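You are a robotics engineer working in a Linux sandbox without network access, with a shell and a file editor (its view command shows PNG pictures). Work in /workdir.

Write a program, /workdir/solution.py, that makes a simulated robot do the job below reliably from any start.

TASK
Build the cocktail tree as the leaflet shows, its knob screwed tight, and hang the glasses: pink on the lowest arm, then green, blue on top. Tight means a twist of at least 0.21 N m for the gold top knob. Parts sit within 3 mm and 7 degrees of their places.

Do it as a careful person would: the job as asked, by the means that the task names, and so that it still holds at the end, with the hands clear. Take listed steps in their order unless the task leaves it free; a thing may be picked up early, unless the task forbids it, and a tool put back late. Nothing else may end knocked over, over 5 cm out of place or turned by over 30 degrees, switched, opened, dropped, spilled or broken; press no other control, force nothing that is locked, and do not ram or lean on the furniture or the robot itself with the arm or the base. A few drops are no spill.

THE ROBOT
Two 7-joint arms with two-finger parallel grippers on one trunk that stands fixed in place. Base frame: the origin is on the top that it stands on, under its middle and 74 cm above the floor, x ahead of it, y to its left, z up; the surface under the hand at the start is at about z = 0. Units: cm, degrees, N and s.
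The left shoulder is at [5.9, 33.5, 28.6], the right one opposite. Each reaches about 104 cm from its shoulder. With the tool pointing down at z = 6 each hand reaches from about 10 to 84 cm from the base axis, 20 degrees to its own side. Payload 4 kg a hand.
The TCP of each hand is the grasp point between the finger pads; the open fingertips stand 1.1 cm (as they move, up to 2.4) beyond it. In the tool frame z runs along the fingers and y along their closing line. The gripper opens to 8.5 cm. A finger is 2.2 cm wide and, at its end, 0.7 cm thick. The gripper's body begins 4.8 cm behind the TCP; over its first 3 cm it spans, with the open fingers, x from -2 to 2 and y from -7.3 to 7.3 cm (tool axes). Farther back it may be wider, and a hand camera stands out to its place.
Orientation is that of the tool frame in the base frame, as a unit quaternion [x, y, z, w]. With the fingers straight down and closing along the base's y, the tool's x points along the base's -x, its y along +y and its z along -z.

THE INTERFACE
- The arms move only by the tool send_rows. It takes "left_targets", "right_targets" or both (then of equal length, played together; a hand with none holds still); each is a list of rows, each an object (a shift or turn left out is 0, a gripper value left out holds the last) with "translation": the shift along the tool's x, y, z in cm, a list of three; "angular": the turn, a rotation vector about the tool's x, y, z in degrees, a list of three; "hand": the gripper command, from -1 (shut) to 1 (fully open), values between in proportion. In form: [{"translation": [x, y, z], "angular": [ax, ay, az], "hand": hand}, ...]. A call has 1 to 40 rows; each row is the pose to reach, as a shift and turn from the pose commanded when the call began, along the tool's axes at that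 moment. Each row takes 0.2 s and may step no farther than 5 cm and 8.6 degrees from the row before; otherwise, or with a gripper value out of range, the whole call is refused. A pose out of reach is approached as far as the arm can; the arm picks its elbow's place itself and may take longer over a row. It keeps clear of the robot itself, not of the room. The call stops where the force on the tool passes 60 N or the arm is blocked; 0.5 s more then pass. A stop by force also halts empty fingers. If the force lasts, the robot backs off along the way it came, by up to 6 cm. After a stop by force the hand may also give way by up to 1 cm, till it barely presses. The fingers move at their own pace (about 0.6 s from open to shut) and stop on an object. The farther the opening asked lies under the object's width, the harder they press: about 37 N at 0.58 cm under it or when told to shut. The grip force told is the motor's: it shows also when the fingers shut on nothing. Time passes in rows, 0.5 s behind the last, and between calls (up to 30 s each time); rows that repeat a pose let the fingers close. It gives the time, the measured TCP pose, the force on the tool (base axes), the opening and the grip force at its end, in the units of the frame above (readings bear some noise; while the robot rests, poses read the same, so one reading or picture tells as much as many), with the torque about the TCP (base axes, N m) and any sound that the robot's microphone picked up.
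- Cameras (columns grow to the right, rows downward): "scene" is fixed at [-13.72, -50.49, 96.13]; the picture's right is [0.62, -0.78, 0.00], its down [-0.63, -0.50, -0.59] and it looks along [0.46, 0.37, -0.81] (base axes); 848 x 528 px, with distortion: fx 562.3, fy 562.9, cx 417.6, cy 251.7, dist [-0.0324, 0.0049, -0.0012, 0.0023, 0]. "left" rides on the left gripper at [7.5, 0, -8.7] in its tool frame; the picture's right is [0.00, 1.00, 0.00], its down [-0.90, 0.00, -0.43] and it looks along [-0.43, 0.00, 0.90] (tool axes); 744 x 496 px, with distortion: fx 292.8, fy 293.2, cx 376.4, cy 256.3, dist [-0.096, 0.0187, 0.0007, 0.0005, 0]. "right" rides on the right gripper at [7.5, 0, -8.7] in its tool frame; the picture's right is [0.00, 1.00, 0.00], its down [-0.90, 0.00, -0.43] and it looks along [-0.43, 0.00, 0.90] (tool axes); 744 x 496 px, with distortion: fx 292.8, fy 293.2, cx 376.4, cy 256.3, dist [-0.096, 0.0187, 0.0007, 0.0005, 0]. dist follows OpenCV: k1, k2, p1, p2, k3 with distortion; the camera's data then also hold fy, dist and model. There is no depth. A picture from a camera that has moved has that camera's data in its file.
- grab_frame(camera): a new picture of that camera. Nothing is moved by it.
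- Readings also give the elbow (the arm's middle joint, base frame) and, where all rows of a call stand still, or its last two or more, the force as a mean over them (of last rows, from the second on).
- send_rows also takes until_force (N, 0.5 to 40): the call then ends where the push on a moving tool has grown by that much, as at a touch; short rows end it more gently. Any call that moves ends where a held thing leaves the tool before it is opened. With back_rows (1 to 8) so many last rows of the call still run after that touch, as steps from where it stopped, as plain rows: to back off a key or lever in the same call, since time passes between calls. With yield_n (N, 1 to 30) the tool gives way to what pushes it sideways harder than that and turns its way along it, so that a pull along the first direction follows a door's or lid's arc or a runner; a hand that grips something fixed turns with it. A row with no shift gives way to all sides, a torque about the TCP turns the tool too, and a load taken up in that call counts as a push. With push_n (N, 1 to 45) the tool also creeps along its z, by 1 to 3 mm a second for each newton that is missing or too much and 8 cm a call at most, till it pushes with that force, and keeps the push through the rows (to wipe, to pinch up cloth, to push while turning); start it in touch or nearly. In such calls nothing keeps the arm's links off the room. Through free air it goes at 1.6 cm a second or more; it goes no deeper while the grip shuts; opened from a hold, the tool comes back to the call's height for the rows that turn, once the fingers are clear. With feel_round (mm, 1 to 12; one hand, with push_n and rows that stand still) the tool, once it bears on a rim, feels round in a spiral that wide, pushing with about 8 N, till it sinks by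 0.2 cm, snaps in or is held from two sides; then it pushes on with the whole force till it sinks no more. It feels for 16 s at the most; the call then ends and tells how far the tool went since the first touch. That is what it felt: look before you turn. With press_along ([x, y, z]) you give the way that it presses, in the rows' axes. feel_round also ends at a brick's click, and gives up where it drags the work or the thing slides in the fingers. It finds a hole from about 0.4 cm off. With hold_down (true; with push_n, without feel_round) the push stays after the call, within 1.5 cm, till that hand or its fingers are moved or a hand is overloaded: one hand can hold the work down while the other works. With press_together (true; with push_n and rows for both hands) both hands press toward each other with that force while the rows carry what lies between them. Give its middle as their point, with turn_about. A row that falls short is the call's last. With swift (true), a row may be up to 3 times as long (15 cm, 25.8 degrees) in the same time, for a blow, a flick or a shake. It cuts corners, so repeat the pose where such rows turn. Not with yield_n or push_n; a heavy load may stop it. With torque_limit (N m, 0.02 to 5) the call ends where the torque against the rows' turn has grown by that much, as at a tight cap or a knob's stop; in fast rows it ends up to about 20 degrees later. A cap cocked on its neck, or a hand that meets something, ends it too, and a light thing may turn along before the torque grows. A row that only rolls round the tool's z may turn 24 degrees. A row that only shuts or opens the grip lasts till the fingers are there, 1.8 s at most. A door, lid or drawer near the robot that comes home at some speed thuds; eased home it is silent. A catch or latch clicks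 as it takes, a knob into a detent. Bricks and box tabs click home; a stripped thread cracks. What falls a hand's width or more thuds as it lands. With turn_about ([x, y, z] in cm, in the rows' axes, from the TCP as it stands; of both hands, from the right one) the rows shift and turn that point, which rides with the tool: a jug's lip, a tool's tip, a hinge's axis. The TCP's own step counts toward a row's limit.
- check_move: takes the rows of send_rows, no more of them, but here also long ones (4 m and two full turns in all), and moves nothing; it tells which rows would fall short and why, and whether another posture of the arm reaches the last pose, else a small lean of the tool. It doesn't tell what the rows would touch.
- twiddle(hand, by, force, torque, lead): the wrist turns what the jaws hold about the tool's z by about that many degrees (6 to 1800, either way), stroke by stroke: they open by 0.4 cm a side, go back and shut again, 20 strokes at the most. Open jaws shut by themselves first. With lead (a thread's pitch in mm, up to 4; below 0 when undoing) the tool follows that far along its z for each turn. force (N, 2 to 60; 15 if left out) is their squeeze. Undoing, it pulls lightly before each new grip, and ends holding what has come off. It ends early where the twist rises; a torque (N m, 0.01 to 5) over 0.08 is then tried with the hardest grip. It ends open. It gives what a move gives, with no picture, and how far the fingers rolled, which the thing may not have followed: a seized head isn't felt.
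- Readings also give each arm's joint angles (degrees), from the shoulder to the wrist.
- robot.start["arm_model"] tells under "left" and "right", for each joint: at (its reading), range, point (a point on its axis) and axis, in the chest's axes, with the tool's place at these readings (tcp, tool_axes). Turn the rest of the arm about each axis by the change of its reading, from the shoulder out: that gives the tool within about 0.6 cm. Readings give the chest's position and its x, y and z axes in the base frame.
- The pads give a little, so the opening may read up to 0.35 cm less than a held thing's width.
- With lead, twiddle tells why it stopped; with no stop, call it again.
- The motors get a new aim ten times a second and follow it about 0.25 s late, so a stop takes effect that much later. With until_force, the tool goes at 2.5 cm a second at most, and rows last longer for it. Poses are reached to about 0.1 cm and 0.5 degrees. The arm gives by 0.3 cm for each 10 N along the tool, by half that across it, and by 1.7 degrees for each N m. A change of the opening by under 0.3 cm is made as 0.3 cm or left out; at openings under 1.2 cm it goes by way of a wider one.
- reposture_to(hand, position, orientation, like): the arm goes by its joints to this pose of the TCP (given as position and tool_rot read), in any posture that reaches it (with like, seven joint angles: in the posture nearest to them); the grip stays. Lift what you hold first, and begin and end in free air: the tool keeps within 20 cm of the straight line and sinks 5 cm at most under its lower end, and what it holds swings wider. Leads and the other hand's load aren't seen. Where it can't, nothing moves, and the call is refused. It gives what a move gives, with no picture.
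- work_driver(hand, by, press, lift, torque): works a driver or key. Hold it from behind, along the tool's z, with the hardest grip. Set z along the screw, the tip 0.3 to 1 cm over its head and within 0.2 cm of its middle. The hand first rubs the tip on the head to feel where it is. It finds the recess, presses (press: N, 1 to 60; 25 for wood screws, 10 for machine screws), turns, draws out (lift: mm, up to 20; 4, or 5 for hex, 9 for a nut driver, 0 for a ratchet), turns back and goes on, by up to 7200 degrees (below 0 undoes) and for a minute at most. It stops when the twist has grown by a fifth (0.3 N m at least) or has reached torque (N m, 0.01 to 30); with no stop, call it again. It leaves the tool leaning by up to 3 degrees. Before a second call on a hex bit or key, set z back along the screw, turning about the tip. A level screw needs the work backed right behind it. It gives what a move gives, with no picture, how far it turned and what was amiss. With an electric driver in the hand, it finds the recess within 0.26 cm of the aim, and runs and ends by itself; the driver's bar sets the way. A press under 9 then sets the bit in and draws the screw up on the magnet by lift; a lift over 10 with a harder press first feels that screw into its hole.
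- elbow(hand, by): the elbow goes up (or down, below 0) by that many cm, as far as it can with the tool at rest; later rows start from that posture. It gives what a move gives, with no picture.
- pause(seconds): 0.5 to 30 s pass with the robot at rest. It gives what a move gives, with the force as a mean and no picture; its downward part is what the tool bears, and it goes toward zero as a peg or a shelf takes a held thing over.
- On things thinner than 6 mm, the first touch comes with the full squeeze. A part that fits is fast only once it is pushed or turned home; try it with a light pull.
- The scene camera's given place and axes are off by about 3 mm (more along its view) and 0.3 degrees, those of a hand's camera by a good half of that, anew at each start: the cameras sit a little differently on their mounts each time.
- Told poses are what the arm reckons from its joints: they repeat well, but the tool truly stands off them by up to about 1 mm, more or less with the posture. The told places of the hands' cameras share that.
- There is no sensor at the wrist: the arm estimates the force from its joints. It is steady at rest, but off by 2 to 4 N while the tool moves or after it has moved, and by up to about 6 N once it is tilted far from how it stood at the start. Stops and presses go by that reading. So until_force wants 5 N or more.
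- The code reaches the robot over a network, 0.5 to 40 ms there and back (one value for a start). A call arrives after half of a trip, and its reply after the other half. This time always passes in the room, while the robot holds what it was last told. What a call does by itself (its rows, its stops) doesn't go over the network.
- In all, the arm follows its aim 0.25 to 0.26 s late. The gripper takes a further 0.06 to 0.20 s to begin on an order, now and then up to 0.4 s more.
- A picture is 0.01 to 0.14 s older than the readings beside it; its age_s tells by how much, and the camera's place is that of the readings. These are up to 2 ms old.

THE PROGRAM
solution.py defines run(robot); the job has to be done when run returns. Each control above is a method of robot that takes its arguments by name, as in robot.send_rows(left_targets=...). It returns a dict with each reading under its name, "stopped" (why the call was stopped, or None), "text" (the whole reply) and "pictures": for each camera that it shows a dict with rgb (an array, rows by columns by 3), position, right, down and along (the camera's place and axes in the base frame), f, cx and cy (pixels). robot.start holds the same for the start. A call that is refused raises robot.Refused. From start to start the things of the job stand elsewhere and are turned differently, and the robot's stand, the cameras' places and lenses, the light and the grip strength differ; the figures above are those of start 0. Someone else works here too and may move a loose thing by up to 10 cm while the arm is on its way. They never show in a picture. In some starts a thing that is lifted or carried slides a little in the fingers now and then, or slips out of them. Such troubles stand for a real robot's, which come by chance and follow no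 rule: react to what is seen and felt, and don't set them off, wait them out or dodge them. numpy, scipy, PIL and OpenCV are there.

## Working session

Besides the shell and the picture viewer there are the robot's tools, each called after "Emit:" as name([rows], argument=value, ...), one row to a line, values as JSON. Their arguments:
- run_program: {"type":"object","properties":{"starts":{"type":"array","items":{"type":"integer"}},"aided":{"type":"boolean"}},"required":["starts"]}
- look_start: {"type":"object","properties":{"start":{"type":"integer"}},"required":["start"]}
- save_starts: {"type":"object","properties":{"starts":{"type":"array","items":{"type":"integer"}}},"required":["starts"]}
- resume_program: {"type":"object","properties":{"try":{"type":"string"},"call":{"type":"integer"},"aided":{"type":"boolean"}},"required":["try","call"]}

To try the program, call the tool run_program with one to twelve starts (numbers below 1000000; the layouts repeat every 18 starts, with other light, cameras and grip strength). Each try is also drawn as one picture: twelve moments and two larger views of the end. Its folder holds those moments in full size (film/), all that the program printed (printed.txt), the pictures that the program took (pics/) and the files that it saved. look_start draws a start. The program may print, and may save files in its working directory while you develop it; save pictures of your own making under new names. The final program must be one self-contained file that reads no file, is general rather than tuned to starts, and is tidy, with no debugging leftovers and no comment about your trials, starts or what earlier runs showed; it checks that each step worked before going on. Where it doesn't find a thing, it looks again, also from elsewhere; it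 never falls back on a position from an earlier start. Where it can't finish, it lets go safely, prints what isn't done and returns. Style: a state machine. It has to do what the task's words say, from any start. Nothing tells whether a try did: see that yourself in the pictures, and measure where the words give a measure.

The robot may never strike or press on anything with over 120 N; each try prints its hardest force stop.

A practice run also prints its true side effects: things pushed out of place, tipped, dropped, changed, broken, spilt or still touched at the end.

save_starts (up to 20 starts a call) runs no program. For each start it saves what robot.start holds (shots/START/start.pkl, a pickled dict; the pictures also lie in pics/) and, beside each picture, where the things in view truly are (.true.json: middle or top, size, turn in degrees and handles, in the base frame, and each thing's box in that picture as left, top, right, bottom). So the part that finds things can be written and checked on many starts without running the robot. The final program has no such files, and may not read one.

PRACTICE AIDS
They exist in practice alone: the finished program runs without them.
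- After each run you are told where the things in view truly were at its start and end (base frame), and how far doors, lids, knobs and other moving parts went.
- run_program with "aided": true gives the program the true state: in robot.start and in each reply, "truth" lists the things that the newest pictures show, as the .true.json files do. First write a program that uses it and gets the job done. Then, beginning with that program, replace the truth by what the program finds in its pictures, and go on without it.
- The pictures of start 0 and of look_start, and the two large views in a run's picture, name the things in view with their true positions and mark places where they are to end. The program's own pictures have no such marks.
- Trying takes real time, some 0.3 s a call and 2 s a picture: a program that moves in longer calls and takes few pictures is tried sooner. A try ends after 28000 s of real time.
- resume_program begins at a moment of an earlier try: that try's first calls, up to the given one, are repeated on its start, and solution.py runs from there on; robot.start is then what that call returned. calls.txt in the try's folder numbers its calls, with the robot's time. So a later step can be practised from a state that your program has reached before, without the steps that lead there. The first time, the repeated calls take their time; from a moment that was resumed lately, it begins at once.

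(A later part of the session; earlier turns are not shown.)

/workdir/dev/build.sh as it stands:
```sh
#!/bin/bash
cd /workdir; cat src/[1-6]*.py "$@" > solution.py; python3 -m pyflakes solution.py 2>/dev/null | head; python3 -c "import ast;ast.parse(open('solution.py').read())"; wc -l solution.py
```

```bash
cd /workdir && cat src/35_bench.py src/40_view.py src/45_eyes.py
```

```text
# ---------------------------------------------------------------- what is where, and how to get at it

PARKED = {"left": np.array([-20, 3, 0, 20, 0, 85, 0]), "right": np.array([0, 0, 0, 20, 0, 85, 0])}


def other(hand):
    return HANDS[1 - HANDS.index(hand)]


def grip_on(shape, side, grip):
    """The tool's pose in a part's frame when it holds the part from that side."""
    x, z, tilt = grip
    return upright((0, 0, 0), side) @ tool_pose((x, 0, z), 0, tilt) @ make_pose((0, 0, shape.pad_depth - fingertip(shape.width)))


def on_its_side(shape, axis):
    """The pose of a round part that is tipped over about a level axis, with its middle over the origin."""
    height, lean = shape.lying
    return make_pose(height * UP, lean * unit(axis)) @ make_pose(-shape.height / 2 * UP)


def above_table(tool, shape):
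    """The tool pose, raised if need be so that the fingertips stay off the table."""
    corners = carry(tool, [(x, 0, fingertip(shape.width)) for x in (-1.1, 1.1)])
    return shifted(tool, UP * max(0.0, 0.25 - corners[:, 2].min()))


@dataclass
class Pick:
    thing: Thing
    approach: Approach
    to_tree: bool       # whether this grip also serves to put the part in its place


class Bench:
    """The room, the tree so far and the loose parts."""

    def __init__(self, body):
        self.body = body
        self.room = None
        self.base, self.base_found = Thing("base", np.eye(4)), False
        self.steps = []         # the leaflet's parts in their order, each where it is to end
        self.fitted = []        # those of them that are there
        self.loose = []
        self.held = None        # the kind of part that is in a hand
        self.shunned = {hand: [] for hand in HANDS}     # tool poses at which a hand had trouble

    def tree(self):
        return [self.base] + self.fitted if self.base_found else []

    def things(self):
        return self.tree() + self.loose

    def tree_mesh(self):
        return Mesh([(colour, carry(np.linalg.inv(self.base.pose) @ thing.pose, grid))
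                     for thing in self.tree() for colour, grid in SURFACES[thing.kind]])

    def missing(self, kind):
        """How many things of a kind are not known to be anywhere."""
        if kind == "base":
            return int(not self.base_found)
        return KIT[kind] - sum(thing.kind == kind for thing in self.fitted + self.loose) - (self.held == kind)

    def add(self, thing):
        self.room.clutter = [solid for solid in self.room.clutter if np.linalg.norm(thing.cover()[:, :2] - solid[:2], axis=1).min() > 7]
        if thing.kind == "base":
            self.shift(self.base, upright(thing.pose[:3, 3], yaw_of(self.base.pose)))
            self.base_found = True
        else:
            self.loose.append(thing)

    def shift(self, anchor, pose):
        """Puts the base or an arm at a pose, with all that it carries."""
        change, anchor.pose = pose @ np.linalg.inv(anchor.pose), pose
        for step in self.steps:
            if step.anchor is anchor:
                self.shift(step, change @ step.pose)

    def lay_out(self, first_yaw):
        """Lists the leaflet's steps, with the lowest arm so far turned from the base's own yaw."""
        def on(anchor, kind, position, yaw=0.0):
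            return Thing(kind, anchor.pose @ upright(position, yaw), anchor)

        self.steps = []
        for level in range(3):
            height = BASE_TOP + level * LEVEL_HEIGHT
            self.steps.append(on(self.base, "spacer", height * UP))
            self.steps.append(on(self.base, "arm", (height + SPACER_HEIGHT) * UP, first_yaw + level * LEVEL_TURN))
        self.steps.append(on(self.base, "knob", STUD_FOOT * UP))
        for colour, arm in zip(COLOURS, self.steps[1:6:2]):
            self.steps += [on(arm, colour, (end * RING_DISTANCE, 0, ARM_HEIGHT - GLASS_SHOULDER)) for end in (1, -1)]

    def parked_joints(self, hand):
        return PARKED[hand] * self.body.kinematics[hand].signs

    def obstacles(self, hand, without=None, bearing=(), other_parked=True):
        """What one arm must keep clear of; its load may touch the things that are bearing."""
        supports = [solid for thing in bearing if thing is not without for solid in thing.solids(0.15)]
        solids = [solid for thing in self.things() if thing not in (without, *bearing)
                  for solid in thing.solids(0.6 if thing in self.loose else 0.3)]
        if not self.base_found:
            solids.append((45, -130, 45, 130, 37, 0, STUD_TOP, 0.5))
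        if other_parked:
            links, tools = self.body.kinematics[other(hand)].link_balls(self.parked_joints(other(hand)))
            arm = np.vstack([links[0], place_balls(tools[0], [(0, 0, -3, 8.5), (2, 0, -13, 9)])])
        else:
            arm = self.body.balls(other(hand))
        solids += self.room.clutter + MAST_SOLIDS + self.body.columns()
        return Obstacles(self.room, supports, solids, np.vstack([MAST_BALLS, arm]))

    def planner(self, hand, obstacles, kind=None, hold=None):
        """A planner for the bare hand, or for one that has a part at the pose hold in its frame."""
        openings, load = [self.body.opening(hand)], None
        if kind:
            openings, load = [SHAPES[kind].width, SHAPES[kind].opening], place_balls(hold, SHAPES[kind].balls)
        return Planner(hand, self.body.kinematics[hand], obstacles, self.shunned[hand], openings, load)

    def ways_to_look(self, spot, distance, tilts, rises):
        """Approaches, of either hand, that set its camera so far from a spot with a free line of sight."""
        sight = np.array([(*CAMERA_PLACE[:2], z, 0.3) for z in np.arange(-4, CAMERA_PLACE[2] + distance - 9, 2)]).reshape(-1, 4)
        sides = range(0, 360, 30)
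        goals = [tool_pose(spot, side, tilt) @ make_pose(-CAMERA_PLACE - distance * UP) for tilt in tilts for side in sides]
        costs = np.repeat(np.abs(tilts) / 15, len(sides))
        ways = []
        for hand in HANDS:
            planner = Planner(hand, self.body.kinematics[hand], self.obstacles(hand), self.shunned[hand], [FULL_OPENING],
                              sight if len(sight) else None)
            ways += planner.approaches(goals, [np.outer(rises, UP)] * len(goals), costs, self.body.joints(hand))
        return sorted(ways, key=lambda way: way.cost)

    def ways_to_place(self, hand, hold, step):
        """Approaches that bring a held part to its place on the tree."""
        if step.kind in COLOURS:
            rises, bearing = GLASS_SHOULDER + np.array([(HOVER, 4, 6.5), (HOVER, 6, 12)]), [step.anchor]
        else:
            rises, bearing = [STUD_TOP - step.pose[2, 3] + np.array([HOVER, 3.5, 5])], self.tree()
        yaws = range(0, 360, 180 if step.kind == "arm" else 15)
        goals = [step.pose @ upright((0, 0, 0), yaw) @ np.linalg.inv(hold) for yaw in yaws for _ in rises]
        offsets = [np.outer(rise, UP) for _ in yaws for rise in rises]
        planner = self.planner(hand, self.obstacles(hand, step, bearing), step.kind, hold)
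        return planner.approaches(goals, offsets, np.zeros(len(goals)), self.body.joints(hand))

    def ways_to_set_down(self, hand, kind, hold):
        """Approaches that put a held part on a free spot of the table: upright if the hold allows, else on its side."""
        shape, obstacles, grip = SHAPES[kind], self.obstacles(hand), np.linalg.inv(hold)
        if not points_down(grip):
            grip = min((on_its_side(shape, way * grip[:3, 1]) @ grip for way in (1, -1)), key=lambda tool: tool[2, 2])
        spots = np.array([(x, y, 0) for x in np.arange(16, self.room.back - 12, 3) for y in np.arange(-33, 34, 3.0)])
        spots = spots + (0, self.base.pose[1, 3] * 0.6, 0)
        probes = np.hstack([spots + 4 * UP, np.zeros((len(spots), 1))])[:, None]
        space = obstacles.slack(probes)[:, 1:].min(1) - shape.radius
        space = np.minimum(space, np.linalg.norm(spots - self.base.pose[:3, 3], axis=1) - 13 - shape.radius)
        reach = np.max([np.abs(np.linalg.norm((spots - k.shoulder)[:, :2], axis=1) - 46)
                        for k in self.body.kinematics.values()], 0)
        costs = np.clip(reach - 15, 0, None) / 4 + np.clip(11 - space, 0, None) / 1.5
        planner, yaws = self.planner(hand, obstacles, kind, hold), range(0, 360, 30)
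        for best in np.argsort(costs)[:80].reshape(-1, 8):
            goals = [upright(spots[k], yaw) @ grip for k in best for yaw in yaws]
            ways = planner.approaches(goals, [np.outer((HOVER, 6, 11), UP)] * len(goals),
                                      np.repeat(costs[best], len(yaws)), self.body.joints(hand))
            if ways:
                return ways
        return []

    def ways_to_take(self, hand, thing, grip):
        """Approaches that take a loose part: from straight above, or in from the side under an overhang."""
        shape = SHAPES[thing.kind]
        rest = [thing.pose, thing.reversed()] if thing.kind == "spacer" else [thing.pose]
        away = unit((thing.middle() - self.base.middle()) * (1, 1, 0))
        goals, offsets, costs = [], [], []
        for pose in rest:
            for side in range(0, 360, 180 if thing.kind == "arm" else 15):
                tool = pose @ grip_on(shape, side, grip)
                if abs(tool[2, 1]) > 0.1 or not points_down(tool):
                    continue
                back = unit((tool[:3, 0] * 0.1 - tool[:3, 2]) * (1, 1, 0))
                goals += [above_table(tool, shape)] * 4
                offsets += [np.outer((3.5, 7, 11), UP), np.outer((3.5, 9, 19), UP),
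                            [1.5 * UP, 3.5 * UP + 7 * back, 12 * UP + 9 * back],
                            [2.5 * UP, 6.5 * UP + away, 12 * UP + 11 * away]]
                costs += [0, 0.7, 1.5, 2.5]
        if not goals:
            return []
        obstacles = self.obstacles(hand, thing, [near for near in self.loose + [self.base] if near.gap(thing) < 1])
        obstacles.allow(thing.cover()[:, :4])
        planner = self.planner(hand, obstacles, thing.kind, np.linalg.inv(grip_on(shape, 0, grip)))
        return planner.approaches(goals, offsets, costs, self.body.joints(hand))

    def placing_costs(self, step):
        """For each hand and grip, what it costs to put a part in this place."""
        shape, costs = SHAPES[step.kind], {}
        for hand in HANDS:
            for rank, grip in enumerate(shape.grips):
                ways = self.ways_to_place(hand, np.linalg.inv(above_table(grip_on(shape, 0, grip), shape)), step)
                costs[hand, grip] = 0.5 * rank + (ways[0].cost if ways else np.inf)
        return costs

    def picks(self, step):
        """The ways to take a part for this step, best first; else those that set it, or what hems it in, elsewhere."""
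        placing = self.placing_costs(step)
        wanted = [thing for thing in self.loose if thing.kind == step.kind]
        around = [thing for thing in self.loose if not thing.set_aside and any(thing.gap(part) < 9 for part in wanted)]
        standing = [thing for thing in wanted if not thing.lies()]
        for things, to_tree in ((standing, True), (wanted, False), (around, False)):
            ranked = []
            for thing in things:
                # What lies near the tree goes first, before the tree overhangs it.
                later = 0.4 * min(np.linalg.norm(thing.middle() - self.base.middle()), 24)
                later = later if thing in wanted else min(thing.gap(part) for part in wanted)
                for hand in HANDS:
                    for rank, grip in enumerate(SHAPES[thing.kind].grips):
                        cost = later + (placing[hand, grip] if to_tree else 0.5 * rank)
                        ways = self.ways_to_take(hand, thing, grip) if np.isfinite(cost) else []
                        ranked += [(cost + way.cost, Pick(thing, way, to_tree)) for way in ways[:3]]
            if ranked:
                return [pick for _, pick in sorted(ranked, key=lambda entry: entry[0])]
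        return []

    def choose_layout(self):
        """Turns the design by sixths of a turn so that its arms and glasses have most room."""
        def strain(yaw):
            self.lay_out(yaw)
            total = 0
            for k, step in enumerate(self.steps):
                self.fitted = self.steps[:k]
                total += min(40, *self.placing_costs(step).values()) if step.kind not in ("spacer", "knob") else 0
            return total

        self.lay_out(min((0.0, 60.0, 120.0), key=strain))
        self.fitted = []
# ---------------------------------------------------------------- pictures

HUES = {"gold": 74.0, "pink": -22.0, "green": 143.0, "blue": -119.0}    # in the plane log(R / G), log(G / B)
HAND_DOUBT, SCENE_DOUBT = 0.12, 0.4
FINE_REACH = 3.0        # pixels


class View:
    """One picture, its camera, and for each tint how much each pixel looks like it."""

    def __init__(self, picture, shift=(0, 0, 0), blockers=tinted([]), doubt=HAND_DOUBT):
        """blockers are the tinted balls that covered the robot; doubt is how many cm the camera may be off."""
        self.rgb, self.blockers, self.doubt = np.ascontiguousarray(picture["rgb"]), blockers, doubt
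        self.origin = np.array(picture["position"]) + shift
        self.axes = unit([picture["right"], picture["down"], picture["along"]])
        self.focus = np.array([picture["f"], picture.get("fy", picture["f"])])
        self.centre = np.array([picture["cx"], picture["cy"]])
        self.lens = np.array(picture.get("dist", np.zeros(5)), float)
        self.size = np.array(self.rgb.shape[1::-1])

        some = self.rgb[::6, ::6].reshape(-1, 3) + 1.0
        some = some[some[:, 1] > 0.55 * np.percentile(some[:, 1], 75)]
        neutral = np.median(some[:, 1]) * np.median(some / some[:, 1:2], 0)
        relative = cv2.GaussianBlur(self.rgb.astype(np.float32), (0, 0), 0.6) / neutral.astype(np.float32)
        red, green, blue = np.moveaxis(np.log(relative + 0.1), -1, 0)
        self.brightness = relative.mean(-1)
        looks = {}
        for tint, hue in HUES.items():
            cos, sin, _ = heading(hue).astype(np.float32)
            along, across = (red - green) * cos + (green - blue) * sin, (red - green) * sin - (green - blue) * cos
            looks[tint] = (along - 1.2 * np.abs(across) - 0.06) / 0.26
        colourful = np.clip(np.maximum.reduce(list(looks.values())), 0, 1)
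        surround = cv2.medianBlur(np.clip(100 * self.brightness[::4, ::4], 0, 255).astype(np.uint8), 21)
        surround = cv2.resize(surround, tuple(self.size)).astype(np.float32) / 100
        glare = np.clip((self.brightness / np.maximum(surround, 0.7) - 1.2) / 0.25, 0, 1)
        looks["black"] = np.clip((0.9 - self.brightness / np.clip(surround, 0.75, 1.3)) / 0.6, 0, 1) * (1 - colourful)
        looks["gold"] = np.maximum(looks["gold"], glare)
        self.looks = [(255 * np.clip(looks[tint], 0, 1)).astype(np.uint8) for tint in TINTS]

    def project(self, points):
        """Pixel places of points; those behind the camera land far outside the picture."""
        local = (points - self.origin) @ self.axes.T
        ahead = local[..., 2] > 0.5
        x, y = (np.where(ahead, local[..., k] / np.maximum(local[..., 2], 0.5), 99) for k in (0, 1))
        k1, k2, p1, p2, k3 = self.lens
        square = np.minimum(x * x + y * y, 4)
        gain = 1 + square * (k1 + square * (k2 + square * k3)) + 2 * np.clip(p1 * y + p2 * x, -0.05, 0.05)
        return np.stack([x * gain + p2 * square, y * gain + p1 * square], -1) * self.focus + self.centre

    def shows(self, pixels, border=3):
        return ((pixels >= border) & (pixels <= self.size - 1 - border)).all(-1)

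    def index(self, pixels):
        columns, rows = np.moveaxis(np.clip(np.round(pixels), 0, self.size - 1).astype(int), -1, 0)
        return rows, columns

    def sample(self, image, pixels):
        """An image's values at a grid of pixel places."""
        places = np.clip(pixels, -1, self.size).astype(np.float32)
        return cv2.remap(image, places, None, cv2.INTER_LINEAR, borderMode=cv2.BORDER_REPLICATE).astype(np.float32)

    def clear(self, points, others, tints=None):
        """Which points no ball hides, nor, if their tints are given, backs with the same tint."""
        balls = np.vstack([self.blockers, others])
        centres, rays = balls[:, :3] - self.origin, unit(points - self.origin)
        ranges = np.linalg.norm(centres, axis=1)
        widths = np.arcsin(np.minimum(balls[:, 3] / ranges, 1)) + 2 / self.focus[0]
        middle = unit(rays.sum(0))
        spread = np.arccos(np.clip(rays @ middle, -1, 1).min(initial=1))
        near = (ranges > balls[:, 3] + 0.5) & (np.arccos(np.clip(centres @ middle / ranges, -1, 1)) < spread + widths)
        met = rays @ unit(centres[near]).T > np.cos(widths[near])
        matters = (ranges - 0.5 * balls[:, 3])[near] < np.linalg.norm(points - self.origin, axis=1)[:, None]
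        if tints is not None:
            matters |= balls[near, 4] == tints[:, None]
        return ~(met & matters).any(1)

    def depths(self, others):
        """For each pixel the distance to the nearest ball that it shows."""
        balls = np.vstack([self.blockers, others])
        ranges = np.linalg.norm(balls[:, :3] - self.origin, axis=1)
        rays = unit(balls[:, :3] - self.origin)
        aside = unit(np.cross(rays, (0.9, 0.3, 0.1)))
        rims = self.project(balls[:, None, :3] + balls[:, None, 3:4] * (polygon(12) @ np.stack([aside, np.cross(rays, aside)], 1)))
        image = np.full(self.rgb.shape[:2], np.inf, np.float32)
        for k in np.argsort(-ranges):
            if ranges[k] > balls[k, 3] + 0.5 and np.abs(rims[k]).max() < 3000:
                cv2.fillConvexPoly(image, rims[k].astype(np.int32), float(ranges[k]))
        return image

    def across(self, pixels, normals, tints, offsets):
        """How much like its own tint the picture looks along each normal, from 0 to 1."""
        places = pixels[:, None] + offsets[:, None] * normals[:, None]
        values = np.zeros(places.shape[:2], np.float32)
        for tint in np.unique(tints):
            values[tints == tint] = self.sample(self.looks[tint], places[tints == tint]) / 255
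        return values

    def edges(self, pixels, normals, tints, reach):
        """For points of an outline: how far outward the picture's edge lies, in pixels, and how plain it is."""
        offsets = np.arange(-reach - 2, reach + 2.01, 0.5)
        values = self.across(pixels, normals, tints, offsets)
        drop = np.maximum(values[:, :-8] + values[:, 2:-6] - values[:, 6:-2] - values[:, 8:], 0) / 2
        offsets = offsets[4:-4]
        nearness = np.exp(-(offsets / reach) ** 2)
        if reach > FINE_REACH:
            best = (drop * nearness).argmax(1)
            return offsets[best], drop[np.arange(len(best)), best]
        sides = [self.sample(self.rgb, pixels[:, None] + (offsets + half)[:, None] * normals[:, None]) for half in (-0.5, 0.5)]
        weights = (np.linalg.norm(sides[1] - sides[0], axis=-1) ** 2 * np.minimum(drop, 0.4)) ** 1.5 * nearness
        return weights @ offsets / (weights.sum(1) + 1e-6), drop.max(1)


def visible_outline(mesh, pose, view, others):
    """The part of a mesh's outline that nothing hides: points (own frame), pixels, normals and tints."""
    points, normals, tints = mesh.outline(view, pose)
    seen = view.clear(carry(pose, points), others, tints)
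    return points[seen], view.project(carry(pose, points[seen])), normals[seen], tints[seen]


def fit(mesh, pose, views, spread, others=tinted([]), search=1.0, axes=np.eye(3)):
    """The pose that lays a mesh's outline on the edges in the views.

    spread tells how far the given pose may be off along and about the axes, search how far to look for edges.
    """
    pivot = make_pose(carry(pose, [mesh.pivot])[0], axes)
    spread, state = np.array(spread, float), np.zeros(6)

    def posed(state):
        return pivot @ make_pose(state[:3] * spread[:3], state[3:] * spread[3:]) @ np.linalg.inv(pivot) @ pose

    for share in (1, 0.6, 0.3, 0, 0, 0):
        now, parts = posed(state), []
        nudged = np.array([posed(state + step) for step in 0.01 * np.eye(6)])
        for view in views:
            points, pixels, normals, tints = visible_outline(mesh, now, view, others)
            if len(points) < 8:
                continue
            scale = view.focus[0] / np.median(np.linalg.norm(carry(now, points) - view.origin, axis=1))
            reach = np.clip(np.round(share * search * scale), FINE_REACH + (share > 0.5), 30)
            offsets, plain = view.edges(pixels, normals, tints, reach)
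            rates = ((view.project(carry(nudged, points)) - pixels) * normals).sum(-1).T / 0.01
            noise = (0.25 if reach == FINE_REACH else 0.12 * reach) * view.doubt / HAND_DOUBT
            parts.append((rates / noise, offsets / noise, np.clip(2.5 * plain - 0.25, 0, 1) * min(1, 60 / len(points))))
        if not parts:
            break
        rates, offsets, trust = (np.concatenate(part) for part in zip(*parts))
        step = np.zeros(6)
        for softness in (16, 8, 4, 2, 2):
            weighted = rates.T * trust / (1 + ((offsets - rates @ step) / softness) ** 2) ** 2
            step = np.linalg.solve(weighted @ rates + np.eye(6), weighted @ offsets - state)
        state = state + step
    return posed(state)


def agreement(mesh, pose, view, others=tinted([])):
    """The share of a mesh's visible outline that the picture bears out, and that outline's length in cm."""
    points, pixels, normals, tints = visible_outline(mesh, pose, view, others)
    if len(points) < 8:
        return 0.0, 0.0
    scale = view.focus[0] / np.median(np.linalg.norm(carry(pose, points) - view.origin, axis=1))
    values = view.across(pixels, normals, tints, np.array([-1, -0.5, 0.5, 1]) * (2.2 + view.doubt * scale))
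    drop = values[:, :2].max(1) - values[:, 2:].min(1)
    return np.clip((drop - 0.1) / 0.3, 0, 1).mean(), len(points) * OUTLINE_STEP / scale


def sharpness(view, pixels, normals, tints):
    """How closely the picture's edges follow an outline."""
    values = view.across(pixels, normals, tints, np.array([-1.5, 1.5]))
    return (values[:, 0] - values[:, 1]).sum() / (len(values) + 1)


def balls_in(solids):
    """Balls that fill upright rounded slabs."""
    return [(x, y, z, 1.08 * radius) for x0, y0, x1, y1, radius, bottom, top, _ in solids
            for x, y in np.linspace((x0, y0), (x1, y1), int(np.hypot(x1 - x0, y1 - y0) / radius * 1.5) + 1)
            for z in np.linspace(bottom, top, int((top - bottom) / radius * 1.5) + 3)[1:-1]]


class Eyes:
    """Takes pictures. Each hand's camera is set right by where it sees its own finger pads."""
    PAD_BACKS = [(0, side * y, z, radius) for side in (-1, 1) for y, z, radius in ((6, -3, 1.7), (5.7, -0.9, 1.25))]

    def __init__(self, body):
        self.body, self.mount = body, {hand: np.zeros(3) for hand in HANDS}
        self.scene_shift = np.zeros(2)      # pixels

    def calibrate(self, hand, picture):
        tool = self.body.tool(hand)
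        seen = fit(Mesh(pad_surfaces(FULL_OPENING)), tool, [View(picture)], (0.3, 0.3, 0.3, 0, 0, 0),
                   tinted(place_balls(tool, self.PAD_BACKS), BLACK), search=0.6)
        self.mount[hand] = -(np.linalg.inv(tool) @ seen)[:3, 3]

    def view(self, camera, picture):
        body = self.body
        blockers = [tinted(balls_in(body.columns())), tinted(MAST_BALLS + balls_in(MAST_SOLIDS), BLACK)]
        for hand in HANDS:
            blockers.append(tinted(body.kinematics[hand].link_balls(body.joints(hand))[0][0]))
            blockers.append(tinted(place_balls(body.tool(hand), hand_balls(body.opening(hand)) + (0, 0, 0, 0.2)), BLACK))
        if camera in HANDS:
            return View(picture, body.tool(camera)[:3, :3] @ self.mount[camera], np.vstack(blockers))
        view = View(picture, blockers=np.vstack(blockers), doubt=SCENE_DOUBT)
        view.centre = view.centre + self.scene_shift
        return view

    def look(self, camera):
        return self.view(camera, self.body.robot.grab_frame(camera=camera)["pictures"][camera])
```

```bash
cd /workdir && cat src/50_find.py
```

```text
# ---------------------------------------------------------------- finding things

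CLUTTER_HEIGHT = 9.0


class Mosaic:
    """What some views show, laid on level planes over the table."""
    CELL = 0.5
    XS, YS = np.arange(-6, 78, CELL), np.arange(-130, 130, CELL)
    PRINT, LIGHT, SEEN = len(TINTS) + np.arange(3)      # the channels that follow the tints

    def __init__(self, views, others=tinted([])):
        self.layers, self.sources = {}, []
        for view in views:
            light = np.log(view.brightness + 0.1)
            detail = np.clip(np.abs(light - cv2.GaussianBlur(light, (0, 0), 3)) / 0.08 - 0.4, 0, 1)
            images = [looks / np.float32(255) for looks in view.looks] + [detail, light, np.ones_like(light)]
            self.sources.append((view, view.depths(others), images))

    def layer(self, height):
        """Each channel's sum over the views that see a cell."""
        if height not in self.layers:
            cells = np.stack(np.broadcast_arrays(self.XS[:, None], self.YS, height), -1).astype(np.float32)
            total = 0
            for view, depths, images in self.sources:
                pixels = view.project(cells)
                seen = view.shows(pixels) & (np.linalg.norm(cells - view.origin, axis=-1) < depths[view.index(pixels)])
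                total = total + np.array([view.sample(image, pixels) for image in images]) * seen
            self.layers[height] = total
        return self.layers[height]

    def mean(self, channel, points):
        """For a set of points moved to each cell: the mean of a channel there, and how many views see them."""
        steps, heights = np.round(points[:, :2] / self.CELL).astype(int), np.round(points[:, 2]).astype(int)
        reach, sums = np.abs(steps).max(0), 0
        for height in np.unique(heights):
            kernel = np.zeros(2 * reach + 1, np.float32)
            np.add.at(kernel, tuple((steps[heights == height] + reach).T), 1 / len(points))
            sums = sums + np.array([cv2.filter2D(plane, -1, kernel, borderType=cv2.BORDER_CONSTANT)
                                    for plane in self.layer(height)[[channel, self.SEEN]]])
        return sums[0] / np.maximum(sums[1], 0.01), sums[1]

    def peaks(self, channel, patterns, count, apart, weights):
        """The best matches (score, pose) of patterns: each a pose, points where the channel is high, and where low."""
        best, which = np.zeros(weights.shape), np.zeros(weights.shape, int)
        for k, (pose, inside, outside) in enumerate(patterns):
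            (high, seen), (low, seen_outside) = self.mean(channel, inside), self.mean(channel, outside)
            seen = np.maximum(np.minimum(seen, seen_outside), 0)
            scores = weights * (high - low) * seen / (seen + 0.3)
            which[scores > best] = k
            best = np.maximum(best, scores)
        found = []
        for _ in range(count):
            i, j = np.unravel_index(best.argmax(), best.shape)
            found.append((best[i, j], shifted(patterns[which[i, j]][0], (self.XS[i], self.YS[j], 0))))
            best[self.distances(self.XS[i], self.YS[j]) < apart] = 0
        return found

    @classmethod
    def distances(cls, x, y):
        return np.hypot(cls.XS[:, None] - x, cls.YS - y)

    def crease(self, axis, start, end, along):
        """The place of the darkest straight line between start and end on an axis; start if none is plain."""
        light, seen = np.moveaxis(self.layer(0)[[self.LIGHT, self.SEEN]], 1 + axis, 1)[..., along]
        light = np.where(seen > 0, light / np.maximum(seen, 1), np.nan)
        dips = np.minimum(light[:-10], light[10:]) - light[5:-5]
        places = (self.XS, self.YS)[axis][5:-5]
        darkness = np.nan_to_num(np.clip(dips, -0.15, 0.15)).mean(1) * ((places >= start) & (places <= end))
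        return places[darkness.argmax()] if darkness.max() > 0.03 else start


def leaflet_border(inset):
    """Points along the front edge and the sides of a leaflet's sloping face, so far inside them."""
    front = [(inset, y, 0) for y in np.arange(-20, 20.1, 1.5)]
    sides = [(z * LEAFLET_SLOPE + x, side * (LEAFLET_WIDTH / 2 - inset), z)
             for z in range(1, 26, 4) for side in (-1, 1) for x in (-0.25, 0.25)]
    return np.array(front + sides)


def leaflet_face(spacing=4):
    return np.array([(z * LEAFLET_SLOPE, y, z) for z in range(1, 26, 4) for y in np.arange(-18, 18.1, spacing)])


def find_room(views):
    """The leaflets, by their print and bright border, and the walls, by the creases at their feet."""
    mosaic = Mosaic(views)
    turns = [upright((0, 0, 0), yaw) for yaw in np.arange(-7.5, 8, 1.5)]
    patterns = [(pose, carry(pose, leaflet_border(0.6)), carry(pose, leaflet_border(-1.0))) for pose in turns]
    weights = mosaic.mean(mosaic.PRINT, leaflet_face(1))[0] * (mosaic.XS[:, None] > 35)
    sightings = [entry for entry in mosaic.peaks(mosaic.LIGHT, patterns, 3, LEAFLET_WIDTH, weights) if entry[0] > 0.11]
    # The two leaflets stand in a row along the back wall.
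    leaflets = [pose for _, pose in sightings if abs(pose[0, 3] - sightings[0][1][0, 3]) < 5][:2]
    if len(leaflets) < 2:
        return None
    rear = max(pose[0, 3] for pose in leaflets) + LEAFLET_DEPTH
    right, left = sorted(pose[1, 3] for pose in leaflets)
    back = mosaic.crease(0, rear - 1.5, rear + 6, (mosaic.YS > right + 24) & (mosaic.YS < left - 24))
    side = mosaic.crease(1, left + 24, left + 50, (mosaic.XS > 12) & (mosaic.XS < 48))
    return Room(back, side, leaflets)


def resting_poses(kind, fallen):
    """The ways in which a kind of part can rest on the table: for each, its poses with the middle over the origin."""
    if kind == "arm":
        return [[upright((0, 0, 0), yaw) for yaw in range(0, 180, 6)]]
    if kind == "base" or not fallen:
        return [[np.eye(4)]]
    lying = on_its_side(SHAPES[kind], (0, 1, 0))
    return [[np.eye(4)], [upright((0, 0, 0), yaw) @ lying for yaw in range(0, 180 if kind == "spacer" else 360, 20)]]


def pattern(kind, pose):
    """A resting pose with points on the part, and points around it."""
    mesh = MESHES[kind]
    own = mesh.tints == mesh.tints[0]
    areas = np.cumsum(np.linalg.norm(mesh.normals[own], axis=1))
    inside = carry(pose, mesh.middles[own][np.searchsorted(areas, np.linspace(0, areas[-1], 300, endpoint=False))])
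    steps = np.arange(-14, 14.1, Mosaic.CELL)
    around = np.stack(np.broadcast_arrays(steps[:, None], steps, inside[:, 2].mean()), -1).reshape(-1, 3)
    gaps = np.linalg.norm(around[:, None, :2] - inside[:, :2], axis=-1).min(1)
    return pose, inside, around[(gaps > 1.5) & (gaps < 2.3)]


OUTLINES = {"base": 75, "arm": 85, "spacer": 12, "knob": 12, **dict.fromkeys(COLOURS, 21)}  # cm, seen whole


class Scout:
    """Keeps the bench's things where the pictures show them."""

    def __init__(self, bench):
        self.bench = bench
        self.hunches = []       # missing things as they may lie
        self.looked_at = []     # the spots that a search has had a close look at
        self.last_held = None   # where a part was when it left the fingers
        self.coverage = None    # how many views of the last search saw each cell

    def cover(self, *without):
        """Tinted balls over the leaflets and all known things."""
        bench = self.bench
        balls = [tinted([(*point, 2.8) for point in carry(pose, leaflet_face() + (3, 0, 0))]) for pose in bench.room.leaflets]
        return np.vstack(balls + [thing.cover() for thing in bench.things() if thing not in without])

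    def locate(self, thing, views, search=1.0):
        """Where a thing that rests on the table lies exactly, and for each view the share borne out and the share seen."""
        mesh, others = MESHES[thing.kind], self.cover(thing)
        turn = 10 if thing.kind == "arm" or thing.lies() else 0
        rocking = 10 if thing.kind == "knob" and lean_of(thing.pose) > 30 else 0
        pose = fit(mesh, thing.pose, views, (1, 1, 0, rocking, rocking, turn), others, search)
        shares, lengths = np.array([agreement(mesh, pose, view, others) for view in views]).T
        return pose, shares, np.minimum(lengths / OUTLINES[thing.kind], 1)

    def relocate(self, thing, views, leeway):
        """Sets a loose part's pose by close views; forgets it if the last one does not show it within the leeway."""
        pose, shares, seen = self.locate(thing, views, 0.8)
        least = 0.3 if thing.kind == "spacer" else 0.5      # black stands out little from its own shadow
        if (seen[-1] > 0.25 and shares[-1] < least) or apart(pose, thing.pose)[0] > leeway:
            self.bench.loose.remove(thing)
        thing.pose = pose
        return thing in self.bench.loose

    def check(self, view):
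        """Forgets the loose parts that are no longer where they were; tells whether all are."""
        gone = []
        for thing in self.bench.loose:
            ray = thing.middle() - view.origin
            if view.shows(view.project(thing.middle()), 20) and -ray[2] > 0.35 * np.linalg.norm(ray):
                pose, (share,), (seen,) = self.locate(thing, [view], 0.7)
                aside = np.linalg.norm(np.cross(pose[:3, 3] - thing.pose[:3, 3], unit(ray)))
                if seen > 0.6 and (share < 0.4 or aside > 0.7 + 2 * view.doubt):
                    gone.append(thing)
        self.bench.loose = [thing for thing in self.bench.loose if thing not in gone]
        return not gone

    def base_is_there(self, view):
        """Whether a view from above shows the base where it was; if not, it counts as missing."""
        bench = self.bench
        pose, (share,), (seen,) = self.locate(bench.base, [view])
        bench.base_found = share > 0.5 or seen < 0.2
        return bench.base_found

    def follow(self, anchor, view, held):
        """Sets the base or an arm right by a close view past a held part; False if it is not there."""
        bench = self.bench
        mesh, parts = (bench.tree_mesh(), bench.tree()) if anchor is bench.base else (MESHES["arm"], [anchor])
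        others = np.vstack([self.cover(*parts), held.cover()])
        pose = fit(mesh, anchor.pose, [view], (0.15, 0.15, 0.1, 0, 0, 2), others, 0.6)
        share, length = agreement(mesh, pose, view, others)
        if length > 12 and share > 0.45:
            bench.shift(anchor, upright((*pose[:2, 3], anchor.pose[2, 3]), yaw_of(anchor.pose if anchor is bench.base else pose)))
        return length <= 12 or share > 0.45

    def amiss(self, step, views):
        """Whether the views show that a part is not in its place on the tree."""
        mesh, others = MESHES[step.kind], self.cover(step)
        seen = Thing(step.kind, fit(mesh, step.pose, views, (0.15, 0.15, 0.15, 2, 2, 2), others, 0.5))
        shares, lengths = np.array([agreement(mesh, seen.pose, view, others) for view in views]).T
        there = np.linalg.norm(seen.middle() - step.middle()) < 1.1 and apart(seen.pose, step.pose)[1] < 15
        return lengths.sum() > 0.25 * OUTLINES[step.kind] and not (there and shares @ lengths > 0.5 * lengths.sum())

    def held_arm(self, tool, hold, view):
        """The pose in the tool frame at which a view shows a held tree arm; None if it does not show it near hold."""
        mesh, others = MESHES["arm"], self.cover()
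        pose = fit(mesh, tool @ hold, [view], (0.8, 0.06, 0.8, 1, 10, 1), others, 1.0, tool[:3, :3])
        share, length = agreement(mesh, pose, view, others)
        if length < 10:
            return hold
        return np.linalg.inv(tool) @ pose if share > 0.5 else None

    def misalignment(self, view):
        """The shift of a picture, in pixels, that best lays the known things' outlines on it."""
        outlines = [visible_outline(MESHES[thing.kind], thing.pose, view, self.cover(thing))[1:] for thing in self.bench.things()]
        pixels, normals, tints = map(np.concatenate, zip(*outlines))
        shifts = np.mgrid[-14:15, -14:15].reshape(2, -1).T
        return max(shifts, key=lambda shift: sharpness(view, pixels + shift, normals, tints)) if len(pixels) else shifts[0] * 0

    def measure_tree(self, wide, close):
        """Sets the base's place from two views of the tree, and its turn from the arms or else from the post's six sides."""
        bench, others = self.bench, self.cover(*self.bench.tree())
        mesh, post = bench.tree_mesh(), Mesh(SURFACES["base"][1:])
        pose = fit(MESHES["base"], bench.base.pose, [wide, close], (1, 1, 0, 0, 0, 0), self.cover(bench.base), 0.8)
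        if any(part.kind == "arm" for part in bench.fitted):
            turned = [pose @ upright((0, 0, 0), yaw) for yaw in range(0, 180, 3)]
            pose = max(turned, key=lambda pose: agreement(mesh, pose, wide, others)[0])
            pose = fit(mesh, pose, [wide, close], (0.3, 0.3, 0, 0, 0, 3), others, 0.6)
        else:
            centred = fit(post, pose, [close], (0.3, 0.3, 0, 0, 0, 0), search=0.3)
            turned = [centred @ upright((0, 0, 0), yaw) for yaw in range(-30, 30, 4)]
            best = max(turned, key=lambda pose: sharpness(close, *visible_outline(post, pose, close, others)[1:]))
            pose = upright(pose[:3, 3], yaw_of(fit(post, best, [close], (0.3, 0.3, 0.3, 0, 0, 10), search=0.2)))
        bench.shift(bench.base, pose)
        return agreement(bench.tree_mesh(), pose, wide, others)[0] > 0.5

    def sightings(self, kind, mosaic, views, fallen):
        """What may be things of a kind, the plainest first, and for each whether two views make it sure."""
        mesh, others, free, found = MESHES[kind], self.cover(), self.free_cells(), []
        for poses in resting_poses(kind, fallen):
            patterns = [pattern(kind, pose) for pose in poses]
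            for score, pose in mosaic.peaks(mesh.tints[0], patterns, self.bench.missing(kind) + 4, 3.5, free):
                guesses = [Thing(kind, pose)] if score > 0.28 else []
                if fallen and kind in ("knob", *COLOURS):
                    guesses += [Thing(kind, guess.reversed()) for guess in guesses]
                for thing in guesses:
                    thing.pose, shares, seen = self.locate(thing, views)
                    evidence, sights = seen @ (shares - 0.5), seen @ (shares > 0.65)
                    plainness = seen @ [sharpness(view, *visible_outline(mesh, thing.pose, view, others)[1:]) for view in views]
                    if evidence > 0.05:
                        sure = score > 0.42 and sights > 1.3 and evidence > 0.27 * sights
                        found.append((score + evidence + plainness, thing, sure))
        return [(thing, sure) for _, thing, sure in sorted(found, key=lambda entry: -entry[0])]

    def search(self, views, fallen):
        """Looks for the missing things."""
        bench, self.hunches = self.bench, []
        for kinds in (("base", "arm"), (*COLOURS, "knob", "spacer")):
            if not any(bench.missing(kind) for kind in kinds):
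                continue
            mosaic = Mosaic(views, self.cover())
            self.coverage = mosaic.layer(2)[mosaic.SEEN]
            for kind in filter(bench.missing, kinds):
                for thing, sure in self.sightings(kind, mosaic, views, fallen):
                    rivals = bench.things() + [hunch for hunch in self.hunches if hunch.kind == kind]
                    if not bench.missing(kind) or any(thing.gap(rival) < -1.2 for rival in rivals):
                        continue
                    if sure:
                        bench.add(thing)
                    else:
                        self.hunches.append(thing)
        self.hunches = [thing for thing in self.hunches if bench.missing(thing.kind)]

    def next_lookout(self):
        """The spot to look at next: a hunch, where a part fell, or else where the views so far have shown least."""
        spots = [thing.middle() for thing in self.hunches]
        if self.last_held is not None:
            spots.append(np.array([*self.last_held[:2], 2]))
        unseen = ndimage.gaussian_filter(self.free_cells() / (1 + self.coverage) ** 2, 10)
        unseen *= Mosaic.YS > min(pose[1, 3] for pose in self.bench.room.leaflets) + 12
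        for k in np.argsort(-unseen[::8, ::8], axis=None):
            i, j = np.unravel_index(k, unseen[::8, ::8].shape)
            spots.append(np.array([Mosaic.XS[8 * i], Mosaic.YS[8 * j], 2]))
        spot = next(spot for spot in spots if all(np.linalg.norm(spot - done) > 9 for done in self.looked_at[-15:]))
        self.looked_at.append(spot)
        return spot

    def free_cells(self):
        """Where the middle of a thing can be: on the table, and not in the leaflets, the robot or a known thing."""
        room, xs, ys = self.bench.room, Mosaic.XS[:, None], Mosaic.YS
        free = (xs > 0) & (xs < room.back - 0.5) & (ys < room.side - 0.5) & (ys > room.side - 150)
        for pose in room.leaflets:
            ahead, aside = ((xs - pose[0, 3]) * pose[0, k] + (ys - pose[1, 3]) * pose[1, k] for k in (0, 1))
            free &= (ahead < -0.5) | (np.abs(aside) > LEAFLET_WIDTH / 2)
        known = [solid for thing in self.bench.things() for solid in thing.solids(0)]
        for x, y, _, _, radius, bottom, _, _ in MAST_SOLIDS + self.bench.body.columns() + known:
            if bottom < 0.5:
                free &= Mosaic.distances(x, y) > radius + 0.7
        return free

    def find_clutter(self, views):
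        """Covers with solids whatever else stands out from the table."""
        mosaic = Mosaic(views, self.cover())
        layer = mosaic.layer(1)
        odd = layer[:mosaic.LIGHT].max(0) > 0.55 * layer[mosaic.SEEN] + 0.05
        odd &= ndimage.binary_erosion(self.free_cells(), iterations=6) & (mosaic.XS[:, None] > 12)
        odd &= mosaic.XS[:, None] < self.bench.room.back - LEAFLET_DEPTH
        for x, y, _, radius, _ in np.vstack([thing.cover() for thing in self.bench.things()]):
            odd &= mosaic.distances(x, y) > radius + 5
        blocks = odd.reshape(len(mosaic.XS) // 8, 8, -1, 8).mean((1, 3)) > 0.15
        spots = [(mosaic.XS[8 * i + 4], mosaic.YS[8 * j + 4]) for i, j in np.argwhere(blocks)]
        self.bench.room.clutter = [(x, y, x, y, 3.0, 0, CLUTTER_HEIGHT, 0.5) for x, y in spots]
```

```bash
cd /workdir && dev/build.sh && grep -n -i -E "open\(|pickle|truth|aided|debug|TODO|start [0-9]|trial" solution.py; awk 'length>140' solution.py | wc -l; cp solution.py dev/solution_ctx7a.py; md5sum solution.py
```

```text
1936 solution.py
0
9e7eb269bef2d5eab05f810dd30175cb  solution.py
```

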